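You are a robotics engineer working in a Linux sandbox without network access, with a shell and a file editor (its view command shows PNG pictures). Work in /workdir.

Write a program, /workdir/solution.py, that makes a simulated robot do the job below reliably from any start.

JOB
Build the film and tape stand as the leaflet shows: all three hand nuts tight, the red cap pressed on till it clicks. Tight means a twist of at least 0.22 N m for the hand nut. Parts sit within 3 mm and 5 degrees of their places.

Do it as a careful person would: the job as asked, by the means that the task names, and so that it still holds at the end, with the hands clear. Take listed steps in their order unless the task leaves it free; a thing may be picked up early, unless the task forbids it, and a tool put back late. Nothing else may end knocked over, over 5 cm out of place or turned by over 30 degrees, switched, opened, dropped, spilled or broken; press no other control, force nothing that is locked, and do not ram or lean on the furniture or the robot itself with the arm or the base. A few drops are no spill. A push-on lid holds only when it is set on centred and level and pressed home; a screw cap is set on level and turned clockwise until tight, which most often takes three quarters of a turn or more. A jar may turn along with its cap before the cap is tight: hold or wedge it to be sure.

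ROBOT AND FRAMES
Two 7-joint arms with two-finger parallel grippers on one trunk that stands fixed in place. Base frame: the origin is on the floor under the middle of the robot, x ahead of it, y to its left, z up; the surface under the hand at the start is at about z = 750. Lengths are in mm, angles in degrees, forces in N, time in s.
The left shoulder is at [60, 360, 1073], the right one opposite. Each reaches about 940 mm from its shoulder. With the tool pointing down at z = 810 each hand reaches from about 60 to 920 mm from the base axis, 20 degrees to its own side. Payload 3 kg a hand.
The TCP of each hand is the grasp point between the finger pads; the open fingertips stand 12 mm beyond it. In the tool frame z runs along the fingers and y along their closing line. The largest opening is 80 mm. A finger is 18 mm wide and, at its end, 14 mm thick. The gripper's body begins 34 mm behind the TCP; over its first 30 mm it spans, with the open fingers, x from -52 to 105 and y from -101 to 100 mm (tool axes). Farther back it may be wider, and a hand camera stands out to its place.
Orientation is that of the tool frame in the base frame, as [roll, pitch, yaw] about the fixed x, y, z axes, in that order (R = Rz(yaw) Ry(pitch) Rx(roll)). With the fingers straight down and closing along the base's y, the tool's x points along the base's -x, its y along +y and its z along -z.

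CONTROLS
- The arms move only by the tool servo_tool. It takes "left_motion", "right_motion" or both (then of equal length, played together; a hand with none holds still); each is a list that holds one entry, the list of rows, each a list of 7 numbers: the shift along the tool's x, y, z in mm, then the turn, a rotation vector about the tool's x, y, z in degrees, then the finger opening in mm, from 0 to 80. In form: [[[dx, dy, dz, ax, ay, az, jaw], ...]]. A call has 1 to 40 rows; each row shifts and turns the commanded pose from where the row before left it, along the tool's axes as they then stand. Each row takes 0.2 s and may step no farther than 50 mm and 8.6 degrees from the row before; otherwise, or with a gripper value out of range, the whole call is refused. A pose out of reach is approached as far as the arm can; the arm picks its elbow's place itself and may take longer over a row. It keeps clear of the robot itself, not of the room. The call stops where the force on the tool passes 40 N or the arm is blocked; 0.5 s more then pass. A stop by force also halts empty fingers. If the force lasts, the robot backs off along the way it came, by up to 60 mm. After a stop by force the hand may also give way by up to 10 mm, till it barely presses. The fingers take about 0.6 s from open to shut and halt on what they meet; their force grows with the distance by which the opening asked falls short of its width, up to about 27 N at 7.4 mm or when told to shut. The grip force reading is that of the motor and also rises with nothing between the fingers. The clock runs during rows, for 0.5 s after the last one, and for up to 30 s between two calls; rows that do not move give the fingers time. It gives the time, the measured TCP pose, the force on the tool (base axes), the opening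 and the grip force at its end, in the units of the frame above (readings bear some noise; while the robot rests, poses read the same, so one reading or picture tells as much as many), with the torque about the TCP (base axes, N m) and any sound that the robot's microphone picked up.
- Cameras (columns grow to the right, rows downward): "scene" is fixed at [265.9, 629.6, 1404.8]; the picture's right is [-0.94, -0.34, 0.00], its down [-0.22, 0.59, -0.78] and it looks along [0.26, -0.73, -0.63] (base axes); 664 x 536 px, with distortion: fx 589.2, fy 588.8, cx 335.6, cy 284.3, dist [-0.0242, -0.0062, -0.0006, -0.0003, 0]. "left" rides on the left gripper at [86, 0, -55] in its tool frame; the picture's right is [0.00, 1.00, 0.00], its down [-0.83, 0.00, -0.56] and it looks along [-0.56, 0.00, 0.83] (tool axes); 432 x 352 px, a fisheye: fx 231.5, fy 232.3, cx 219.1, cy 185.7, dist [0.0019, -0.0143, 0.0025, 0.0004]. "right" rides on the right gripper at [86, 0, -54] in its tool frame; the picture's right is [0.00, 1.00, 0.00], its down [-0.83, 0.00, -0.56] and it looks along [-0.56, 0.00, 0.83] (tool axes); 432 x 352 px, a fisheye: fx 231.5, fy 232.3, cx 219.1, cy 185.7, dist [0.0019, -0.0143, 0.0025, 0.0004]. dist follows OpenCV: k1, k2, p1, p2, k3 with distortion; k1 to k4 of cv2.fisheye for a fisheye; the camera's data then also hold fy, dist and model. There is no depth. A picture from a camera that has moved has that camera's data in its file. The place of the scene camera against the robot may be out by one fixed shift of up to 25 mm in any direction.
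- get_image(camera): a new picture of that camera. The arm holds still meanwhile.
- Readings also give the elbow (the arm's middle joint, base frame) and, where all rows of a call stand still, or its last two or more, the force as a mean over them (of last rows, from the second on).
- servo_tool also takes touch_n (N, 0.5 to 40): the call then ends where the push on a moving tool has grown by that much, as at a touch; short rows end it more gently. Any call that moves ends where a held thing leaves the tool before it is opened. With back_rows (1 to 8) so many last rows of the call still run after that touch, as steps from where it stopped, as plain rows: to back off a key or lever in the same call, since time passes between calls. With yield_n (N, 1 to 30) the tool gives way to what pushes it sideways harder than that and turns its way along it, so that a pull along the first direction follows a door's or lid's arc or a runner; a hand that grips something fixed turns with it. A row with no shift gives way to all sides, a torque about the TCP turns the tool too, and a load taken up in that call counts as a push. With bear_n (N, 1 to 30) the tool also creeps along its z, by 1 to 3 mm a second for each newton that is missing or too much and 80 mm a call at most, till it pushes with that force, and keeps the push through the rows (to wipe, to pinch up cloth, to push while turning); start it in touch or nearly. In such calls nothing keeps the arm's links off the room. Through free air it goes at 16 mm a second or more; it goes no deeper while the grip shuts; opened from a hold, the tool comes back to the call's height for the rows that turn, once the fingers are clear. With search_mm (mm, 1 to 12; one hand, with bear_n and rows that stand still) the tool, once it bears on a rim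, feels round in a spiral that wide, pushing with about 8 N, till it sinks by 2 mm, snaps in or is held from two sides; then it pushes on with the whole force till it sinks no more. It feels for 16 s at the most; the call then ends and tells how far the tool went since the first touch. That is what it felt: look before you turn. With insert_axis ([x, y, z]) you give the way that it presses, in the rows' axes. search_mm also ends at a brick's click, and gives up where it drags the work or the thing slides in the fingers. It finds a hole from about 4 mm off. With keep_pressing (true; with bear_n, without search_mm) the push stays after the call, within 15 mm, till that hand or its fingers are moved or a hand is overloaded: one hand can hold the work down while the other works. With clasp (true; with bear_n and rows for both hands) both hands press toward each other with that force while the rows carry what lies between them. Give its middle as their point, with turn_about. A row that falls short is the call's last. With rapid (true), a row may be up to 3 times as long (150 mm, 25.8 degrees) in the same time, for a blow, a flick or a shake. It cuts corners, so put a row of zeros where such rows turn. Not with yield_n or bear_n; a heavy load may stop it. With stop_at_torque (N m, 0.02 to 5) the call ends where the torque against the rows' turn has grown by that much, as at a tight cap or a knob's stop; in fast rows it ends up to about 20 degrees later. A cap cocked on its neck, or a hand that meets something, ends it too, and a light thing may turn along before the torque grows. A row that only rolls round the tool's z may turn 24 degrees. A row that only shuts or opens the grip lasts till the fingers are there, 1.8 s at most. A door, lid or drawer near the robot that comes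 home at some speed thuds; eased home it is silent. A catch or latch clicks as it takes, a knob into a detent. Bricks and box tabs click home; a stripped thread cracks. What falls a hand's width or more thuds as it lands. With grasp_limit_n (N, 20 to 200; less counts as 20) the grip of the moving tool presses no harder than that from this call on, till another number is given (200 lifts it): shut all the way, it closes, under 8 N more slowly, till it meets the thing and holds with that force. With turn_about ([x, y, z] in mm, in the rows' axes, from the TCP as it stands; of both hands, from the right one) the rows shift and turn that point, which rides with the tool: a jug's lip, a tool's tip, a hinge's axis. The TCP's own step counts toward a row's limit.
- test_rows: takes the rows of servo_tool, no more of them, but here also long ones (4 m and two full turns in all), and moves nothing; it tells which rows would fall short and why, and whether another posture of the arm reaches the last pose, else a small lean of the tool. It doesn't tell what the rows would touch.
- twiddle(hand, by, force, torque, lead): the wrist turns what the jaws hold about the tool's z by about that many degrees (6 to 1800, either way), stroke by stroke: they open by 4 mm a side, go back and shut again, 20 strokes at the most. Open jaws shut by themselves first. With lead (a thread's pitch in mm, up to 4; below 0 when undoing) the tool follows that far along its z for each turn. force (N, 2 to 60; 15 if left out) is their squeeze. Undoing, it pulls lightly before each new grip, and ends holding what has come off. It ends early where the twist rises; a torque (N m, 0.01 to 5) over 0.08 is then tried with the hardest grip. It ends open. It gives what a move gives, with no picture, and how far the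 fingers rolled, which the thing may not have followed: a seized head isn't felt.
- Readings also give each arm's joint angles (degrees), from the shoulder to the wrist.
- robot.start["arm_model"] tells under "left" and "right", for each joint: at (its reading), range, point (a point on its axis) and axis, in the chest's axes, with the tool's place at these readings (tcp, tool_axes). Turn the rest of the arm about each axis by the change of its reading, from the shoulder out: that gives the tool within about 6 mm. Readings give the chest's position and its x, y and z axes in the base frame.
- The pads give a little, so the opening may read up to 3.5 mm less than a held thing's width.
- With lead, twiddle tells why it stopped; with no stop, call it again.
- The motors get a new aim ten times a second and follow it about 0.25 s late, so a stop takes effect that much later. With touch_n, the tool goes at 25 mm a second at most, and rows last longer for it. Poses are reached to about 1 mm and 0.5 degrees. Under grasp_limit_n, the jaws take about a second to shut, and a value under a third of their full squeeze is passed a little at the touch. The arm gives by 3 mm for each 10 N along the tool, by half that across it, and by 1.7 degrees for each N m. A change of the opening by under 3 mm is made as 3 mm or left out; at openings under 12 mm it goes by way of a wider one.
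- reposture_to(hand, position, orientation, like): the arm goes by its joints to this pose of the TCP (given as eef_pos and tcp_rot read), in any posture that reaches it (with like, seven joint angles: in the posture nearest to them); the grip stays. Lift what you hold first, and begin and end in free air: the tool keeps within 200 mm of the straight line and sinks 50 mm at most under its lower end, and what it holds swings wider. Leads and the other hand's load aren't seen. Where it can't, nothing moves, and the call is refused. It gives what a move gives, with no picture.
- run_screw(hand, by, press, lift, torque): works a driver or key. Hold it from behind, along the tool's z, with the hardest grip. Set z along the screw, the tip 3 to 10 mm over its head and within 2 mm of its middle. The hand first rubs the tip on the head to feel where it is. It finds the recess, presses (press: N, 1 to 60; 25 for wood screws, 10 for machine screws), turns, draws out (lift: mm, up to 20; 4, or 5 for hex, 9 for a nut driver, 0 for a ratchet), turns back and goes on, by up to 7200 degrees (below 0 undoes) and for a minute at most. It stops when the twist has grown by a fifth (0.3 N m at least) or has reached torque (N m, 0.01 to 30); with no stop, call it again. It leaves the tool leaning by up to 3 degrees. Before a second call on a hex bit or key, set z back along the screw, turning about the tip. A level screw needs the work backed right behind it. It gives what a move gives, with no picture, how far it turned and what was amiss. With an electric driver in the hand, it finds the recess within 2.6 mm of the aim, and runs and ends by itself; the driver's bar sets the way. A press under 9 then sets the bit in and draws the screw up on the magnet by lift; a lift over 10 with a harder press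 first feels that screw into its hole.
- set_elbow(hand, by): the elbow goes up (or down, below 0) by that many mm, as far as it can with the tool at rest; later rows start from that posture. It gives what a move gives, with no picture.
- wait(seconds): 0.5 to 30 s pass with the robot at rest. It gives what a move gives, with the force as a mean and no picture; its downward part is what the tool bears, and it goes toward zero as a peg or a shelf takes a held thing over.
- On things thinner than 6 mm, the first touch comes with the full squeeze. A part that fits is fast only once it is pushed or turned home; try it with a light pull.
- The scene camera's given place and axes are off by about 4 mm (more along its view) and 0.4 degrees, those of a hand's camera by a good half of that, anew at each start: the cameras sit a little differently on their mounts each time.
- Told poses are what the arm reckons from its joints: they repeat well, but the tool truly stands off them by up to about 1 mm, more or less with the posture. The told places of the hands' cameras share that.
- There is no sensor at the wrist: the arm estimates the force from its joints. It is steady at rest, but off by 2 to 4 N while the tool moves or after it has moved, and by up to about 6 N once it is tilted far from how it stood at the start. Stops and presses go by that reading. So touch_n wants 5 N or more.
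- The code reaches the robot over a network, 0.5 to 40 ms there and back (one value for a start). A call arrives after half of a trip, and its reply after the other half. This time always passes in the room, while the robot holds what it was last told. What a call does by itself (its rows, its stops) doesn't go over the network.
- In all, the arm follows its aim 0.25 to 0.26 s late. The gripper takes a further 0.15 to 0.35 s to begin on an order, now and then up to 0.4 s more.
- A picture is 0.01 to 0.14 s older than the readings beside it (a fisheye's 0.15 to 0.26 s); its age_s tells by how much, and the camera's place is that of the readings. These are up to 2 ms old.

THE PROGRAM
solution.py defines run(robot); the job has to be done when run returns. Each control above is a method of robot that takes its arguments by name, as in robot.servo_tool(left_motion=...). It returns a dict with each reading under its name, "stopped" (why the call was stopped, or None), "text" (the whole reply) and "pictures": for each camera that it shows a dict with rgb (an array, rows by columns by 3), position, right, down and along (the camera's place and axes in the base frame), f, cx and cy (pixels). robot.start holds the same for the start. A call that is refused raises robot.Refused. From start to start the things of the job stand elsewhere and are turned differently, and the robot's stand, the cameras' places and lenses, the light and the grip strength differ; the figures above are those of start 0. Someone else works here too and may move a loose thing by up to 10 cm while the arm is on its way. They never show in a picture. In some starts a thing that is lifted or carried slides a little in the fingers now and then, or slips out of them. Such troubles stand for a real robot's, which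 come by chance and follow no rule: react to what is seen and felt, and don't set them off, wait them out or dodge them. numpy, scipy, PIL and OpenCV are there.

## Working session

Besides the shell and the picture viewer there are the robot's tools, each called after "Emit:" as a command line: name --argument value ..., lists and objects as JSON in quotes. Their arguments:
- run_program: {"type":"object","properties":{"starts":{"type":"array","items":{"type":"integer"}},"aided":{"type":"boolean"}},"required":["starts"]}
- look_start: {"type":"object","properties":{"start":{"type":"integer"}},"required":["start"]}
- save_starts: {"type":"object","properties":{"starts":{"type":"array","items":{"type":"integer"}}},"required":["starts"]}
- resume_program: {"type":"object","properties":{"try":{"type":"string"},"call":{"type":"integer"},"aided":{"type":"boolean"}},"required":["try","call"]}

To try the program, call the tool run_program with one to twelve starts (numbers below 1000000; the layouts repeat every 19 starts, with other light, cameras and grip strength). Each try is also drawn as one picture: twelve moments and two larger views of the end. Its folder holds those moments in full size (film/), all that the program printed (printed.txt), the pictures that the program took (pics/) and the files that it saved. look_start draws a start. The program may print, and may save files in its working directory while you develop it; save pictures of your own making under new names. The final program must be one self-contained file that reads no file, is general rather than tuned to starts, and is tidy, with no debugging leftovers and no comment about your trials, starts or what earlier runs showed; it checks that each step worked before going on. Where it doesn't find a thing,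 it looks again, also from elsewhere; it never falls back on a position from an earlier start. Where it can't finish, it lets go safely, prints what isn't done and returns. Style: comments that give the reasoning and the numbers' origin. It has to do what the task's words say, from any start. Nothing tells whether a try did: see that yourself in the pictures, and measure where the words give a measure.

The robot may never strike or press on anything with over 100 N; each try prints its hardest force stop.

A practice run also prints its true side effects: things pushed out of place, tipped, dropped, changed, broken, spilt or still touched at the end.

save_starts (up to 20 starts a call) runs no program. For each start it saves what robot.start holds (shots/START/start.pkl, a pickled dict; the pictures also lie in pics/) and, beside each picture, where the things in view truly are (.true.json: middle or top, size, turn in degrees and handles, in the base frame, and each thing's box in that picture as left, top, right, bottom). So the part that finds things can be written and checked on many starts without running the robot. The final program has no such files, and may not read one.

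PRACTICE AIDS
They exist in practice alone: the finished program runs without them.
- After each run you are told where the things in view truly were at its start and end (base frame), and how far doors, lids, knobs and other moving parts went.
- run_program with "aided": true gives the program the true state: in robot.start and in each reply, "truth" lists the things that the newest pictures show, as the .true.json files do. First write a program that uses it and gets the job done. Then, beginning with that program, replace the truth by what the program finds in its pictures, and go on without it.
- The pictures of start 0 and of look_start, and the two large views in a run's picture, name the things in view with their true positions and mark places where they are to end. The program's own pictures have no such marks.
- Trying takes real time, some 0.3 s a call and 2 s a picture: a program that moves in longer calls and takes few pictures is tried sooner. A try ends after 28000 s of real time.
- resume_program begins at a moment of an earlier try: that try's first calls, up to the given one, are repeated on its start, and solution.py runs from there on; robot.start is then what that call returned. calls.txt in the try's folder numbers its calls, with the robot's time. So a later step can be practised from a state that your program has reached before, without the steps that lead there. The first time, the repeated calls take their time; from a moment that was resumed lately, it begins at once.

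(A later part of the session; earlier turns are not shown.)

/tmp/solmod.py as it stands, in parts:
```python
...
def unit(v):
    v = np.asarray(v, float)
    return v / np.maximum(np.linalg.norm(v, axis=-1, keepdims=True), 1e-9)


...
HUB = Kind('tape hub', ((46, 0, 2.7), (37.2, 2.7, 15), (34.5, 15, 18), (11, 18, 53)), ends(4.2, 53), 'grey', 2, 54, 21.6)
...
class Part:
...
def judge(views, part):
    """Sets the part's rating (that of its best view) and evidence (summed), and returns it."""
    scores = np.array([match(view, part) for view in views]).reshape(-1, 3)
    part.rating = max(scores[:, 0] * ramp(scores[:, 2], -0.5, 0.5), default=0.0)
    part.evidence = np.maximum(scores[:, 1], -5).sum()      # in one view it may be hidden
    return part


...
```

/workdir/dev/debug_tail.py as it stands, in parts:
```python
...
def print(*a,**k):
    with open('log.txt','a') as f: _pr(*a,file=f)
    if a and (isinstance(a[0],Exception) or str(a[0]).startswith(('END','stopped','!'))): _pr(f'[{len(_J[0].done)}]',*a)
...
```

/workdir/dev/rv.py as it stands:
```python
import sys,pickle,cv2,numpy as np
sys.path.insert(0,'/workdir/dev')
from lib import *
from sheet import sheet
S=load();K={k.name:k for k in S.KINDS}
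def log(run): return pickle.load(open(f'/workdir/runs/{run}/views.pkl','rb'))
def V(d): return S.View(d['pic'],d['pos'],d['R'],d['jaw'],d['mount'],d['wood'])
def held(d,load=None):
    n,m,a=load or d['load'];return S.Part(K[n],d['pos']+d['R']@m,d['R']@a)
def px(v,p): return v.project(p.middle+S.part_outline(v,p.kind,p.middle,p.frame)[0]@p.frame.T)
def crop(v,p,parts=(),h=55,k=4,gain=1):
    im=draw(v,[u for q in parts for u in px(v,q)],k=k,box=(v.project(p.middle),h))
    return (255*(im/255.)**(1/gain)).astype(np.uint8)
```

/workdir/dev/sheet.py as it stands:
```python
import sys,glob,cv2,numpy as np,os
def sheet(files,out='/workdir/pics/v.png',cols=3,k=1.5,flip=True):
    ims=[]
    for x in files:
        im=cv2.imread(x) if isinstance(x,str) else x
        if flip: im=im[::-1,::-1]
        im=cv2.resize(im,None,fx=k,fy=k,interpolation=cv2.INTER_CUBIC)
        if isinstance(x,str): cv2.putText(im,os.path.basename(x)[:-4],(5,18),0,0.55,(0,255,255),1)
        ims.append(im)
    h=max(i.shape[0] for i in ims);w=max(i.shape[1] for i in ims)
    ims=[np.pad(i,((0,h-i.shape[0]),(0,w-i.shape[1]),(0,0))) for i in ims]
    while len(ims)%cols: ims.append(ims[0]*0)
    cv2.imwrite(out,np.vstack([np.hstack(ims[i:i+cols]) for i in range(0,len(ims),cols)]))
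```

```bash
cd /workdir && grep -v "^    [lr] " runs/046_start77/log.txt | cut -c1-200 | head -40; grep -v "^    [lr] " runs/046_start81/log.txt | cut -c1-200 | head -12; cat > /tmp/c1.py <<'E'
from rv import *
from solmod import *
for run in ('046_start77','046_start81','046_start78'):
  L=log(run)
  print(run,[(i,tuple(int(x) for x in t['centre'][:2])) for i,d in enumerate(L) for t in d['truth'] or () if t['name']=='tape hub' and t.get('tilt',0)>60])
L=log('046_start81');p=Part(HUB,np.array([575.3,-613,779.1]),unit([-6.2,-3.1,57]));ims=[]
for i in range(len(L)):
    v=V(L[i]);r=judge([v],p).rating
    if r>.5: print(i,r);ims.append(crop(v,p,[p],h=60,k=3))
sheet(ims[:6],cols=3,k=1,flip=False)
E
dev/py /tmp/c1.py
```

```text
BEGIN [573.1 -41.4 765.9  -0. ] [array([ 2.8,  0.7,  4.2,  0.1, -0.2, -0. ]), array([ 2.5, -1.4,  0.4,  0. , -0.2,  0. ])] [807.5 -40.9  -0.1  28. ] 16 c 40
  load v19 foot=[-36.9   0.4  37.2] ax=[39.8  0.1] r=0.96
    JOINTS [-29.0, 17.7, 36.5, 149.0, 68.5, 49.6, -156.2] []
! drop tape hub [-171.  172.] 796 100 [-54.7  11.8   0. ]
    JOINTS [-28.9, 17.9, 36.4, 148.8, 67.8, 49.8, -156.0] []
    JOINTS [-30.4, 2.1, 37.8, 151.5, 68.1, 61.0, -148.4] []
  reposture None
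  anyway v[25, 21, 22] [730.  643.6 820. ] -> tape hub m=[716.4 648.6 820.6] ax=[-25.2  47.5] r=0.56 t110 e-10
  anyway v[25, 21, 24, 22] [590.  643.6 820. ] -> tape hub m=[627.1 632.4 845.4] ax=[-16.2  15.4] r=0.55 t157 e-3
  anyway v[24] [340.  643.6 800. ] -> tape hub m=[338.6 655.5 819.6] ax=[ 1.8 54. ] r=0.68 t109 e7
  anyway v[33, 29, 34, 28] [ 900.  -631.4  845. ] -> tape hub m=[ 900.  -626.1  872.2] ax=[ 49.2 -10.3] r=0.61 t119 e-7
  anyway v[25, 21, 26, 22] [820.  643.6 800. ] -> tape hub m=[775.  661.  802.3] ax=[  4.2 -40.4] r=0.18 t45 e-11
SURVEY 15 of 16 ['tape hub'] 
    [('red tape roll', 719, 195, 779), ('cover disc', 563, -411, 766), ('tape hub', 491, 345, 780), ('clear tape roll', 731, 334, 780), ('cover disc', 468, -288, 763), ('black film roll', 666, -456, 8
! not found {(413.0, 165.0, 773.0): 124, (491.0, 345.0, 782.0): 7}
    JOINTS [32.4, 61.5, 16.4, 65.3, -74.1, 47.1, -81.6] []
    JOINTS [32.4, 61.5, 16.5, 65.3, -74.0, 47.1, -81.6] []
    JOINTS [33.4, 66.2, 15.1, 61.9, -74.9, 45.8, -80.2] []
    JOINTS [33.4, 66.2, 15.1, 61.8, -74.9, 45.9, -80.3] []
    JOINTS [32.4, 59.1, 16.4, 66.5, -72.5, 47.8, -83.0] []
  load v36 foot=[-32.2 -43.1  39.2] ax=[35.3  0.5] r=0.75
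! drop red tape roll [-174.   -3.] 783 90 [46.3 23.6 -0. ]
  reposture None
  reposture None
  anyway v[50, 46, 47, 49] [730.  643.6 820. ] -> tape hub m=[690.8 633.8 846.4] ax=[40.3  2.5] r=0.59 t135 e-11
  anyway v[50, 46, 49, 47] [590.  643.6 820. ] -> tape hub m=[634.4 631.6 845.7] ax=[-9.7 16.4] r=0.67 t161 e-2
  anyway v[40, 48, 41, 49] [330.  -46.4 764. ] -> tape hub m=[347.5 -41.  772.9] ax=[42.8 20.8] r=1.05 t124 e193
  anyway v[49] [340.  643.6 800. ] -> tape hub m=[337.5 632.5 800.6] ax=[-5.9  4.7] r=0.68 t172 e10
  anyway v[42, 38, 43, 37] [ 900.  -631.4  845. ] -> tape hub m=[ 892.2 -624.   869.3] ax=[ 41.5 -14.9] r=0.60 t130 e-10
  anyway v[53, 54, 55, 56, 57] [347.5 -41.  772.9] -> tape hub m=[348.  -41.3 773.5] ax=[42.9 21. ] r=1.19 t124 e425
  anyway v[40, 48, 39, 41] [430.  -96.4 786. ] -> red tape roll m=[417.6 -88.2 798.4] ax=[-50.3 -27.5] r=1.20 t90 e403
  reposture None
  anyway v[58, 59, 60, 61, 62] [417.6 -88.2 798.4] -> red tape roll m=[418.4 -89.3 799.6] ax=[-50.4 -27.3] r=1.02 t90 e474
SURVEY 16 of 16 [] 
    [('cover disc', 563, -411, 765), ('tape hub', 491, 345, 780), ('clear tape roll', 731, 334, 780), ('cover disc', 468, -288, 763), ('black film roll', 666, -456, 805), ('film cone', 703, -177, 772)
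! found red tape roll m=[418.4 -89.3 799.6] ax=[-50.4 -27.3] r=1.02 90 {(418.0, -88.0, 800.0): 90}
  grip v63 right red tape roll m=[418.7 -88.6 798.5] ax=[-50.3 -27.5] r=1.02 tcp=[418.4 -88.7 842.5] yaw=119 lean=[ 0.2 -0.3] w48 spare=355
  load v64 foot=[-1.1 24.5 44.2] ax=[  0.1 -57.3] r=0.94
! held 90 w 47.9
  rest [ 329.  -188.   831.1] y31 lean[-41.1 -24.3] tilt 42
BEGIN [ 522.9 -141.1  766.4   -0.1] [array([ 2.1,  2.2, -0.9,  0.3, -0.2,  0.1]), array([ 0.1, -1.3,  4.8,  0.1,  0. , -0. ])] [ 758.1 -139.7    0.1   28.6] 16 c 40
  load v19 foot=[-38.5   1.3  37.4] ax=[39.7 -0. ] r=0.94
! drop tape hub [-170.  129.] 802 100 [-27.   49.2   0. ]
SURVEY 16 of 16 [] 
    [('red tape roll', 668, 97, 779), ('cover disc', 513, -509, 766), ('cover disc', 513, -386, 766), ('clear tape roll', 681, 242, 780), ('tape hub', 418, 122, 779), ('black film roll', 608, -546, 80
! found tape hub m=[ 575.3 -613.   779.1] ax=[-6.2 -3.1] r=0.88 7 {(417.0, 121.0, 780.0): 5, (393.0, 11.0, 774.0): 124}
  load v36 foot=[-25.3  -0.4  23.7] ax=[39.7 -0.1] r=1.17
! no drop
  rest [ 309.6 -142.2  785. ] y63 lean[-39.2  19.7] tilt 0
  load v37 foot=[-25.3  -0.   23.6] ax=[39.7 -0.1] r=1.15
SETDOWN film cone m=[ 311.2 -140.5  767.2] ax=[-0.1 -0. ] r=0.00
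END t 202.9 calls 97 pics 38 cpu 35
046_start77 [(20, (413, 165)), (21, (413, 165)), (22, (413, 165)), (23, (413, 165)), (24, (413, 165)), (25, (413, 165)), (26, (413, 165)), (27, (413, 165)), (28, (413, 165)), (29, (413, 165)), (30, (413, 165)), (31, (413, 165)), (32, (413, 165)), (33, (413, 165)), (34, (413, 165)), (35, (413, 165)), (36, (413, 165)), (37, (348, -40)), (38, (348, -40)), (39, (348, -40)), (40, (348, -40)), (41, (348, -40)), (42, (348, -40)), (43, (348, -40)), (44, (348, -40)), (45, (348, -40)), (46, (348, -40)), (47, (348, -40)), (48, (348, -40)), (49, (348, -40)), (50, (348, -40)), (51, (348, -40)), (52, (348, -40)), (53, (348, -40)), (54, (348, -40)), (55, (348, -40)), (56, (348, -40)), (57, (348, -40)), (58, (348, -40)), (59, (348, -40)), (60, (348, -40)), (61, (348, -40)), (62, (348, -40)), (63, (348, -40)), (64, (348, -40)), (65, (348, -40)), (66, (348, -40)), (67, (348, -40)), (68, (348, -40)), (69, (348, -40)), (70, (348, -40)), (71, (348, -40))]
046_start81 [(20, (393, 11)), (21, (393, 11)), (22, (393, 11)), (23, (393, 11)), (24, (393, 11)), (25, (393, 11)), (26, (393, 11)), (27, (393, 11)), (28, (393, 11)), (29, (393, 11)), (30, (393, 11)), (31, (393, 11)), (32, (393, 11)), (33, (393, 11)), (34, (393, 11)), (35, (393, 11)), (36, (393, 11)), (37, (393, 11))]
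046_start78 [(20, (456, -16)), (21, (456, -16)), (22, (456, -16)), (23, (456, -16)), (24, (456, -16)), (25, (456, -16)), (26, (456, -16)), (27, (456, -16)), (28, (456, -16)), (29, (456, -16)), (30, (456, -16)), (31, (456, -16)), (32, (456, -16)), (33, (456, -16)), (34, (456, -16)), (35, (456, -16)), (36, (456, -16)), (37, (456, -16)), (38, (456, -16)), (39, (456, -16)), (40, (456, -16)), (41, (451, -30)), (42, (451, -30)), (43, (451, -30)), (44, (451, -30)), (45, (451, -30)), (46, (451, -30)), (47, (451, -30)), (48, (451, -30)), (49, (451, -30)), (50, (451, -30)), (51, (451, -30)), (52, (451, -30)), (53, (451, -30)), (54, (451, -30)), (55, (451, -30)), (56, (451, -30)), (57, (451, -30)), (58, (451, -30)), (59, (451, -30)), (60, (451, -30)), (61, (451, -30)), (62, (451, -30)), (63, (448, -34)), (64, (447, -35))]
35 0.8854586774421184
```

View /workdir/pics/v.png

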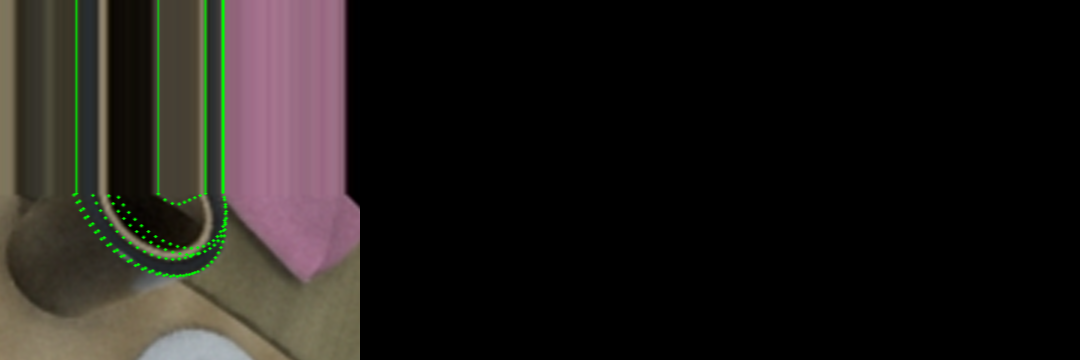

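```bash
cd /workdir && wc -l src/*.py && ls
```

```text
    48 src/a_head.py
    88 src/b_kit.py
   251 src/c_view.py
   123 src/d_base.py
   224 src/e_parts.py
    94 src/e_stray.py
   208 src/f_hand.py
   321 src/g_plan.py
   629 src/h_job.py
  1986 total
dev
pics
runs
shots
solution.py
src
start0
tools_list.py
```

```bash
cd /workdir && cat src/a_head.py src/b_kit.py src/c_view.py src/d_base.py
```

```text
"""Builds the film and tape stand as its leaflet shows.

The hand cameras find the blue base, calibrate themselves on it and find the sixteen parts by
colour and outline.  Each part is then taken from above, measured in the fingers, felt onto its
post and checked in a picture.  Lengths are in mm, angles in degrees, forces in N.
"""
import copy
import itertools
from dataclasses import dataclass, field

import cv2
import numpy as np
from scipy.spatial.transform import Rotation

UP = np.array([0.0, 0.0, 1.0])
DOWN = np.diag([-1.0, 1.0, -1.0])       # tool axes with the fingers straight down


class Trouble(Exception):
    """A step did not work; the caller tries again or gives up."""


def turn(vector):
    """The matrix of a rotation vector in degrees."""
    return cv2.Rodrigues(np.radians(np.asarray(vector, float)))[0]


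def unit(v):
    v = np.asarray(v, float)
    return v / np.maximum(np.linalg.norm(v, axis=-1, keepdims=True), 1e-9)


def heading(angle):
    return np.array([np.cos(np.radians(angle)), np.sin(np.radians(angle)), 0.0])


def angle_between(a, b):
    return np.degrees(np.arccos(np.clip(np.dot(unit(a), unit(b)), -1, 1)))


def swing(a, b):
    """The rotation vector of the shortest turn from direction a to direction b."""
    axis = np.cross(a, b)
    if np.linalg.norm(axis) < 1e-6:
        axis = np.cross(a, [0.3, 0.9, 0.1])
    return unit(axis) * angle_between(a, b)


# ---------------------------------------------------------------------------------------------
# The kit.  All sizes were measured in hand-camera pictures and with the jaws.
# ---------------------------------------------------------------------------------------------

@dataclass(frozen=True, eq=False)
class Kind:
    """A sort of part.  All are round about their bore; heights count from the foot."""
    name: str
    tiers: tuple        # stacked cylinders: (radius, from, to)
    rings: tuple        # further circles that show, such as the bore's ends: (radius, height)
    colour: str
    count: int
    grip: float         # height of the TCP when the part is gripped
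    width: float        # what the jaws read on it
    wall: float = 0.0   # a roll too wide for the jaws is taken by its wall, this far off centre
    soft: bool = False

    @property
    def height(self):
        return self.tiers[-1][2]

    @property
    def radius(self):
        return max(tier[0] for tier in self.tiers)

    @property
    def size(self):
        """The radius of the ball that holds it."""
        return np.hypot(self.radius, self.height / 2)

    @property
    def tipping(self):
        """The lean at which its centre of mass comes over the edge of its foot."""
        radii, lows, highs = np.array(self.tiers).T
        return np.degrees(np.arctan2(radii[0], np.average((lows + highs) / 2, weights=radii ** 2 * (highs - lows))))

    @property
    def small(self):
        """Too small for a lean to show in a picture, and it rarely has one."""
        return self.radius < 20

    @property
    def reversible(self):
        """A plain tube, open at both ends, is the same either way up."""
        return len(self.tiers) == 1 and len(self.rings) > 1


def ends(radius, height):
    return (radius, 0), (radius, height)


# The fingertips stand 12 mm beyond the TCP, so a grip lies at least 13 mm over what is below.
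HUB = Kind('tape hub', ((46, 0, 2.7), (37.2, 2.7, 15), (34.5, 15, 18), (11, 18, 53)), ends(4.2, 53), 'grey', 2, 54, 21.6)
RED_ROLL = Kind('red tape roll', ((49.8, 0, 48),), ends(40.8, 48) + ends(38, 48), 'red', 1, 50.5, 12.4, wall=44)
CLEAR_ROLL = Kind('clear tape roll', ((49.8, 0, 48),), ends(38, 48), 'tan', 1, 50.5, 12.4, wall=44)
DISC = Kind('cover disc', ((45.8, 0, 2.7), (10.8, 2.7, 18.7)), ends(4.1, 18.7), 'white', 2, 17, 21.4)
PAD = Kind('brake pad', ((23.8, 0, 8),), ends(4.1, 8), 'green', 1, 13, 38, soft=True)
SEAT = Kind('film seat', ((27, 0, 4.7), (18.5, 4.7, 18), (15.7, 18, 21)), ends(4.1, 21), 'grey', 1, 19, 36.5)
FILM = Kind('black film roll', ((27.9, 0, 99.5),), ends(21.8, 99.5) + ends(19, 99.5), 'black', 1, 101, 55)
CONE = Kind('film cone', ((18.5, 0, 14.2), (27, 14.2, 18.3), (10.7, 18.3, 33)), ends(4.2, 33), 'orange', 1, 32, 20.2)
GUIDE = Kind('film guide', ((10.9, 0, 100),), ends(3.1, 100), 'yellow', 1, 96, 21.4)
SPACER = Kind('brass spacer', ((9.9, 0, 14),), ends(4.1, 14), 'yellow', 1, 13.5, 19.5)
CAP = Kind('pin cap', ((8.8, 0, 15),), ((3, 0),), 'red', 1, 15, 17.1)
NUT = Kind('hand nut', ((9, 0, 6.5), (16.7, 6.5, 15.8), (15.4, 15.8, 17)), ends(4.3, 17), 'black', 3, 17.5, 32.2)
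KINDS = (HUB, RED_ROLL, CLEAR_ROLL, DISC, PAD, SEAT, FILM, CONE, GUIDE, SPACER, CAP, NUT)

# The base: a blue plate with four posts (x, y from the middle of its top, radius, height).
PLATE = np.array([60.0, 172.0, 10.0])       # half depth, half width, thickness
POSTS = {'clear': (0.0, 115.0, 4.0, 84.5), 'fragile': (0.0, 3.0, 4.0, 84.5),
         'pin': (-40.0, -78.0, 3.0, 111.0), 'film': (15.0, -128.0, 4.0, 159.5)}

# The leaflet's steps: the part, its post, and the height of its foot over the plate when home.
# The middle nut comes first, as the camera swings close by the tall post while it is turned.
STEPS = ((PAD, 'film', 0), (HUB, 'fragile', 0), (HUB, 'clear', 0),
         (SEAT, 'film', 8), (RED_ROLL, 'fragile', 3), (CLEAR_ROLL, 'clear', 3),
         (FILM, 'film', 13), (DISC, 'clear', 53), (DISC, 'fragile', 53),
         (GUIDE, 'pin', 0), (CONE, 'film', 99),
         (CAP, 'pin', 101), (SPACER, 'film', 132),
         (NUT, 'fragile', 72), (NUT, 'clear', 72), (NUT, 'film', 146))

TABLE_Z = 750.0         # from the job's text
SHEET = (420.0, 297.0)  # the leaflet is an A3 sheet that leans on a rest behind the kit
BOARD = 6.0             # the kit lies on a board this thick, some parts half off its edge
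FALLEN = 15.0           # those lean by up to 10 degrees; a part that leans more than this has fallen
# The workplace, in the plate's axes, as top views of it show.
BOARD_FRONT, BACK_WALL, RIGHT_WALL = -75.0, 430.0, -690.0


# ---------------------------------------------------------------------------------------------
# Pictures
# ---------------------------------------------------------------------------------------------

def box_corners(low, high):
    return np.array(list(itertools.product(*zip(low, high))), float)


def finger_boxes(jaw):
    """Both fingers as (low, high) boxes in tool axes: tip, knuckle and root of each."""
    boxes = []
    for inner, outer, back, front in ((0, 14, -5, 12), (0, 21, -16, -5), (0, 27, -34, -16)):
        for side in (1, -1):
            ys = sorted((side * (jaw / 2 + inner), side * (jaw / 2 + outer)))
            boxes.append(((-9, ys[0], back), (9, ys[1], front)))
    return boxes


def ramp(value, zero, one):
    return np.clip((value - zero) / (one - zero), 0, 1)


def colourless(a, b):
    return ramp(b, -0.08, -0.2) * ramp(a, -0.34, -0.25) * ramp(a, 0.05, -0.04)


# a = log(red / green) and b = log(green / blue), both less the wood's, and the log brightness.
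# Each ramp spans the gap that was measured between that colour and its neighbours.
COLOURS = {
    'wood': lambda a, b, light: ramp(np.hypot(a + 0.02, b), 0.16, 0.09),
    'blue': lambda a, b, light: ramp(a + b, -0.62, -0.8) * ramp(b, -0.38, -0.48),
    'grey': lambda a, b, light: colourless(a, b) * ramp(light, -1.1, -0.7),
    'white': lambda a, b, light: colourless(a, b) * ramp(light, -0.5, -0.05),
    'black': lambda a, b, light: ramp(light + np.clip(b, -0.3, 0), -0.35, -0.75) * ramp(abs(a), 0.32, 0.22)
    * ramp(b, 0.3, 0.15),
    'red': lambda a, b, light: ramp(a, 0.15, 0.45) * ramp(b - 0.27 * a, 0.04, -0.04) * ramp(b, -0.42, -0.32),
    'orange': lambda a, b, light: ramp(a - 0.3 * b, 0.12, 0.28) * ramp(b - 0.27 * a, -0.08, 0.02),
    'yellow': lambda a, b, light: ramp(b, 0.15, 0.45) * ramp(a - 0.3 * b, 0.15, 0.05),
    'green': lambda a, b, light: ramp(a, -0.15, -0.38) * ramp(b, -0.22, -0.12),
    'tan': lambda a, b, light: ramp(b, 0.02, 0.1) * ramp(abs(a), 0.25, 0.15) * ramp(b, 0.45, 0.35),
}


class View:
    """A hand camera's picture, with the tool's pose at that moment."""

    def __init__(self, picture, tcp, axes, jaw, mount, wood):
        self.picture, self.tcp, self.axes = picture, np.array(tcp), np.array(axes)
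        self.told_axes = np.array([picture[k] for k in ('right', 'down', 'along')], float)
        self.focal = np.array([picture['f'], picture['fy']], float)
        self.centre = np.array([picture['cx'], picture['cy']], float)
        self.set_mount(mount)
        self.rgb = cv2.GaussianBlur(picture['rgb'].astype(np.float32), (0, 0), 0.6)
        self.free = self._free_pixels(jaw)
        # Log ratios of the channels keep a colour the same in light and in shadow.
        red, green, blue = cv2.split(np.log(cv2.GaussianBlur(self.rgb, (0, 0), 0.6) + 6))
        light = (red + green + blue) / 3
        self.tint = np.dstack([red - green, green - blue, light - np.median(light[self.free > 0])])
        self.set_wood(wood)

    def set_wood(self, wood):
        """Sets the wood's tint, against which all colours are judged."""
        self.wood, self._maps = wood, {}

    def set_mount(self, mount):
        """Corrects the told camera pose by a shift and a turn in the camera's own axes."""
        self.eye = np.asarray(self.picture['position'], float) + mount[:3] @ self.told_axes
        self.frame = turn(mount[3:]) @ self.told_axes

    def squeezed(self, scale):
        """The same picture, for a model that the jaws have squeezed to this share of its width."""
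        view = copy.copy(self)
        view.frame = self.frame @ self.axes @ np.diag([1, scale, 1]) @ self.axes.T
        return view

    def _bend(self, angle):
        k, a2 = self.picture['dist'], angle * angle
        return 1 + a2 * (k[0] + a2 * (k[1] + a2 * (k[2] + a2 * k[3])))

    def project(self, points):
        c = (np.asarray(points, float) - self.eye) @ self.frame.T
        off_axis = np.maximum(np.hypot(c[..., 0], c[..., 1]), 1e-9)
        angle = np.minimum(np.arctan2(off_axis, c[..., 2]), 1.6)    # the lens model ends there
        return c[..., :2] * (angle * self._bend(angle) / off_axis)[..., None] * self.focal + self.centre

    def rays(self, pixels):
        flat = (np.asarray(pixels, float) - self.centre) / self.focal
        bent = angle = np.maximum(np.linalg.norm(flat, axis=-1), 1e-9)
        for _ in range(5):
            angle = bent / self._bend(angle)
        sideways = flat * (np.sin(angle) / bent)[..., None]
        return np.concatenate([sideways, np.cos(angle)[..., None]], -1) @ np.linalg.inv(self.frame).T

    def on_level(self, pixels, z):
        """Where the pixels' rays meet the level z (very far off for rays that do not sink)."""
        rays = self.rays(pixels)
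        return self.eye + rays * ((z - self.eye[2]) / np.minimum(rays[..., 2], -1e-3))[..., None]

    def _free_pixels(self, jaw):
        """1 where the picture shows the room, 0 on the hand and outside the lens's circle."""
        free = np.zeros(self.rgb.shape[:2], np.uint8)
        cv2.circle(free, tuple(self.centre.round().astype(int)), int(self.focal[0]), 1, -1)
        hand = np.zeros_like(free)
        palm = [((-22, y, -60), (22, y + 17, -34)) for y in range(-102, 102, 17)]
        for low, high in finger_boxes(jaw) + palm:
            corners = self.project(self.tcp + box_corners(low, high) @ self.axes.T)
            cv2.fillConvexPoly(hand, cv2.convexHull(corners.round().astype(np.int32)), 1)
        free[cv2.dilate(hand, np.ones((7, 7), np.uint8)) > 0] = 0
        free[[0, 1, -2, -1], :] = free[:, [0, 1, -2, -1]] = 0
        return free

    @staticmethod
    def read(image, pixels):
        """Bilinear samples of an image at an array of pixels; 0 outside."""
        pixels = np.asarray(pixels, np.float32)
        flat = np.clip(pixels.reshape(-1, 2), -9, 9999)
        grid = np.resize(flat, (len(flat) // 1024 + 1, 1024, 2)) if len(flat) else np.zeros((1, 1, 2), np.float32)
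        values = cv2.remap(image, grid, None, cv2.INTER_LINEAR).reshape(-1, *image.shape[2:])
        return values[:len(flat)].reshape(pixels.shape[:-1] + image.shape[2:])

    def shows(self, pixels):
        return self.read(self.free, pixels) > 0

    def colour(self, name):
        """How far each pixel is of this colour, from 0 to 1."""
        if name not in self._maps:
            self._maps[name] = COLOURS[name](*cv2.split(self.tint - np.float32(self.wood))).astype(np.float32)
        return self._maps[name]

    def edge_strength(self, pixels, normals):
        """A blurred measure, from 0 to 1, of the edges that run across these normals."""
        if 'edges' not in self._maps:
            level = 8 * (self.rgb.mean(-1, keepdims=True) + 40)
            du, dv = (cv2.Sobel(self.rgb, -1, *order) / level for order in ((1, 0), (0, 1)))
            products = np.dstack([(du * du).sum(-1), (du * dv).sum(-1), (dv * dv).sum(-1)])
            self._maps['edges'] = cv2.GaussianBlur(products, (0, 0), 0.8)
        uu, uv, vv = np.moveaxis(self.read(self._maps['edges'], pixels), -1, 0)
        u, v = normals[:, 0], normals[:, 1]
        across = uu * u * u + 2 * uv * u * v + vv * v * v
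        strength = np.sqrt(np.maximum(2 * across - uu - vv, 0))
        return strength / (strength + 0.06)

    def contrast(self, pixels, normals, offsets):
        """Relative change of colour across each pixel's normal, at these offsets along it."""
        along = normals[:, ::-1] * [1, -1]
        lines = pixels[:, None] + offsets[None, :, None] * normals[:, None]

        def band(shift):        # three taps along the edge calm the grain
            return sum(self.read(self.rgb, lines + (shift * normals + t * along)[:, None]) for t in (-1, 0, 1)) / 3
        before, after = band(-0.6), band(0.6)
        level = self.read(self.rgb, pixels).mean(-1)[:, None] + 40
        return np.linalg.norm(after - before, axis=-1) / level

    def find_edges(self, pixels, normals, reach):
        """The offset of the best edge within reach of each pixel, and a weight from 0 to 1."""
        offsets = np.arange(-reach - 0.5, reach + 0.51, 0.5)
        strength = self.contrast(pixels, normals, offsets)
        mid = strength[:, 1:-1]
        peak = (mid >= strength[:, :-2]) & (mid > strength[:, 2:])
        merit = peak * np.sqrt(mid) * np.exp(-0.5 * (offsets[1:-1] / (0.8 * reach)) ** 2)
        rows, best = np.arange(len(pixels)), merit.argmax(1) + 1
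        a, b, c = (strength[rows, best + k] for k in (-1, 0, 1))
        offset = offsets[best] + 0.25 * (a - c) / np.minimum(a - 2 * b + c, -1e-6)
        found = merit.max(1) > 0
        # Wood grain and noise give a contrast of up to about 0.04.
        return np.where(found, offset, 0), found * np.clip((b - 0.03) / 0.08, 0, 1)


def edge_normals(pixels, ahead):
    along = unit(ahead - pixels)
    return along[:, ::-1] * [1, -1]


def fit_outline(views, outline, to_pixels, start, spread, reaches):
    """Moves a model until its outline lies on the pictures' edges.

    outline(view, p) gives visible points and tangents in the model's own axes, and
    to_pixels(view, p, points) their pixels.  The parameters p are held to start by a prior of
    this spread; each round looks for edges within the next reach.  Returns p and, for each view,
    the share of the outline that has an edge within a pixel, and the number of its points.
    """
    start, spread = np.array(start, float), np.array(spread, float)
    p, support = start.copy(), []
    for reach in reaches:
        slopes, gaps, weights, support = [], [], [], []
        for view in views:
            points, tangents = outline(view, p)
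            pixels = to_pixels(view, p, points)
            shown = view.shows(pixels)
            points, tangents, pixels = points[shown], tangents[shown], pixels[shown]
            if len(points) < 8:
                support.append((0.0, 0))
                continue
            normals = edge_normals(pixels, to_pixels(view, p, points + 0.2 * tangents))
            gap, weight = view.find_edges(pixels, normals, reach)
            slopes.append(np.stack([((to_pixels(view, p + step, points) - pixels) * normals).sum(1) / 0.05
                                    for step in 0.05 * np.eye(len(p))], 1))
            gaps.append(gap)
            weights.append(weight * min(1, 60 / len(points)))   # errors along an edge go together
            support.append((np.mean(weight * (np.abs(gap) < 1.0)), len(points)))
        if not slopes:
            break
        slope, gap, weight = np.vstack(slopes), np.concatenate(gaps), np.concatenate(weights)
        step = np.zeros(len(p))
        for scale in (1.0, 0.5, 0.3, 0.3):      # reweighting drops shadows and other things' edges
            w = weight / (1 + ((gap - slope @ step) / max(scale * reach, 0.5)) ** 2) ** 2
            step = np.linalg.solve(slope.T @ (slope * w[:, None]) + np.diag(spread ** -2.0),
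                                   slope.T @ (w * gap) + (start - p) / spread ** 2)
        p = p + step
    return p, support


def ray_hits(tiers, eye, targets, shrink=0.0, stop_short=False):
    """Which rays from eye through targets (the part's own axes) meet the stacked cylinders."""
    d = targets - eye
    d[:, 2] += 1e-9
    a, b = (d[:, :2] ** 2).sum(1) + 1e-12, d[:, :2] @ eye[:2]
    hit = np.zeros(len(targets), bool)
    for radius, low, high in tiers:
        root = b * b - a * (eye[:2] @ eye[:2] - (radius - shrink) ** 2)
        half = np.sqrt(np.maximum(root, 0))
        ends = np.sort([(low + shrink - eye[2]) / d[:, 2], (high - shrink - eye[2]) / d[:, 2]], 0)
        enter = np.maximum(np.maximum((-b - half) / a, ends[0]), 0)
        leave = np.minimum((-b + half) / a, ends[1])
        hit |= (root > 0) & (enter < (np.minimum(leave, 1) if stop_short else leave))
    return hit


def round_outline(tiers, rings, eye, spacing):
    """Visible points and tangents of the rims and flanks of stacked cylinders, seen from eye."""
    points, tangents = [], []
    # A thin tier on top of another stands for a chamfer, which has no lower rim of its own.
    circles = [(r, high) for r, _, high in tiers] + [(r, low) for r, low, high in tiers if low == 0 or high - low > 3]
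    circles += rings
    for radius, z in circles:
        a = np.linspace(0, 2 * np.pi, int(np.clip(2 * np.pi * radius / spacing, 8, 90)), endpoint=False)
        points.append(np.c_[radius * np.cos(a), radius * np.sin(a), np.full(len(a), z)])
        tangents.append(np.c_[-np.sin(a), np.cos(a), 0 * a])
    for radius, low, high in tiers:
        if np.hypot(*eye[:2]) > radius:
            n = int(np.clip((high - low) / spacing, 0, 30))
            zs = low + (np.arange(n) + 0.5) * (high - low) / max(n, 1)
            for side in (1, -1):
                a = np.arctan2(eye[1], eye[0]) + side * np.arccos(radius / np.hypot(*eye[:2]))
                points.append(np.c_[np.full(n, radius * np.cos(a)), np.full(n, radius * np.sin(a)), zs])
                tangents.append(np.tile(UP, (n, 1)))
    points, tangents = np.vstack(points), np.vstack(tangents)
    seen = ~ray_hits(tiers, eye, points, shrink=0.15, stop_short=True)
    return points[seen], tangents[seen]


# ---------------------------------------------------------------------------------------------
# The base, and the hand cameras' calibration on it
# ---------------------------------------------------------------------------------------------

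PLATE_Z = TABLE_Z + BOARD + PLATE[2]
# The job's text: a hand camera sits about 2 mm (more along its view) and 0.25 degrees off.
MOUNT_SPREAD = (2.0, 2.0, 3.0, 0.3, 0.3, 0.3)


def on_base(base, points):
    """Points given in the plate's axes, in the robot's frame; base is (x, y, z, yaw)."""
    return base[:3] + np.asarray(points, float) @ turn([0, 0, base[3]]).T


def in_base(base, points):
    return (points - base[:3]) @ turn([0, 0, base[3]])


def rough_base(views):
    """The pose of the plate's rectangle that best covers the blue seen from above, or None."""
    cell = 3.0
    size = tuple(int(round(2 * half / cell)) | 1 for half in PLATE[1::-1])
    xs, ys = np.meshgrid(np.arange(150, 950, cell), np.arange(-600, 600, cell), indexing='ij')
    blue, wood = np.zeros(xs.shape, np.float32), np.zeros(xs.shape, np.float32)
    for view in views:
        pixels = view.project(np.dstack([xs, ys, np.full(xs.shape, PLATE_Z)]))
        blue = np.maximum(blue, view.read(view.colour('blue'), pixels) * view.shows(pixels))
        wood = np.maximum(wood, view.read(view.colour('wood'), pixels) * view.shows(pixels))
    plan = blue - 0.5 * wood * (1 - blue)
    best, pose = 0.3, None          # a full stand hides up to about half of the plate
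    for yaw in np.arange(-44, 45, 2.0):
        warp = cv2.getRotationMatrix2D((xs.shape[1] / 2, xs.shape[0] / 2), -yaw, 1)
        cover = cv2.blur(cv2.warpAffine(plan, warp, xs.shape[::-1]), size)
        _, value, _, at = cv2.minMaxLoc(cover)
        if value > best:
            column, row = cv2.invertAffineTransform(warp) @ [*at, 1]
            best, pose = value, np.array([xs[0, 0] + cell * row, ys[0, 0] + cell * column, PLATE_Z, yaw])
    return pose


def post_point(base, post, height):
    return on_base(base, [*POSTS[post][:2], height])


def stand_outline(eye, base, steps):
    """Visible edges of the plate (bevelled by about 1 mm), the posts and these steps' parts, in its axes."""
    eye = in_base(base, eye)
    points, tangents = [], []
    for across, side in itertools.product((0, 1), (1, -1)):
        along = np.eye(3)[1 - across]
        line = np.arange(3 - PLATE[1 - across], PLATE[1 - across] - 3, 5.0)[:, None] * along
        line[:, across] = side * PLATE[across]
        for z in (-1.0, 2 - PLATE[2]) if side * eye[across] > PLATE[across] else (-1.0,):
            points.append(line + z * UP)
            tangents.append(np.tile(along, (len(line), 1)))
    bodies = [(((radius, 0, height),), (), np.array([x, y, 0.0])) for x, y, radius, height in POSTS.values()]
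    bodies += [(kind.tiers, kind.rings, np.array([*POSTS[post][:2], height])) for kind, post, height in steps]
    for tiers, rings, foot in bodies:
        rim, tangent = round_outline(tiers, rings, eye - foot, 5.0)
        points.append(rim + foot)
        tangents.append(tangent)
    points, tangents = np.vstack(points), np.vstack(tangents)
    seen = ~np.any([ray_hits(tiers, eye - foot, points - foot, 0.2, True) for tiers, _, foot in bodies], axis=0)
    return points[seen], tangents[seen]


def calibrate(views, base):
    """Fits the base's pose and the camera's mount together to one hand's views of the bare base.

    The views differ in yaw and pitch, which tells the camera's shift from the base's.
    """
    def outline(view, p):
        view.set_mount(p[4:])
        return stand_outline(view.eye, p, ())

    def to_pixels(view, p, points):
        view.set_mount(p[4:])
        return view.project(on_base(p, points))

    p, support = fit_outline(views, outline, to_pixels, [*base, *np.zeros(6)],
                             (15, 15, 0.7, 5, *MOUNT_SPREAD), (9, 6, 4, 3, 2, 2, 1.5, 1.5))
    for view in views:
        view.set_mount(p[4:])
    return p[:4], p[4:], np.mean([share for share, _ in support])


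def hidden(parts, eye, points):
    """Which points lie behind one of these parts, seen from eye."""
    behind = np.zeros(len(points), bool)
    for part in parts:
        frame = part.frame
        behind |= ray_hits(part.kind.tiers, (eye - part.foot) @ frame, (points - part.foot) @ frame,
                           shrink=-2.0, stop_short=True)
    return behind


def track_base(view, base, steps, screens):
    """The pose, up to 15 mm off base, of the stand as built so far, or None; screens are parts that hide some of it."""
    def outline(view, p):
        points, tangents = stand_outline(view.eye, p, steps)
        seen = ~hidden(screens, view.eye, on_base(p, points))
        return points[seen], tangents[seen]

    def to_pixels(view, p, points):
        return view.project(on_base(p, points))

    points, tangents = outline(view, base)
    normals = edge_normals(to_pixels(view, base, points), to_pixels(view, base, points + 0.2 * tangents))
    shifts = np.array([(x, y, 0) for x, y in itertools.product(np.arange(-15, 15.1, 1.5), repeat=2)])
    pixels = view.project(on_base(base, points) + shifts[:, None])
    merit = ((view.edge_strength(pixels, normals) - 0.2) * view.shows(pixels)).sum(1)
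    start = [*(base[:2] + shifts[merit.argmax(), :2]), PLATE_Z, base[3]]
    base, ((share, count),) = fit_outline([view], outline, to_pixels, start, (2, 2, 0.7, 0.7), (4, 2.5, 1.5, 1.5))
    return base if share > 0.5 and count > 60 else None     # a true fit has edges along 0.65 to 0.9 of it


def wood_tint(views, base):
    """The board's colour just behind the plate: the reference against a camera's colour cast."""
    strip = on_base(base, [(x, y, -PLATE[2]) for x in range(75, 111, 7) for y in range(-170, 171, 5)])
    seen = [view.read(view.tint, view.project(strip))[view.shows(view.project(strip))] for view in views]
    return np.median(np.vstack(seen), 0) * [1, 1, 0]
```

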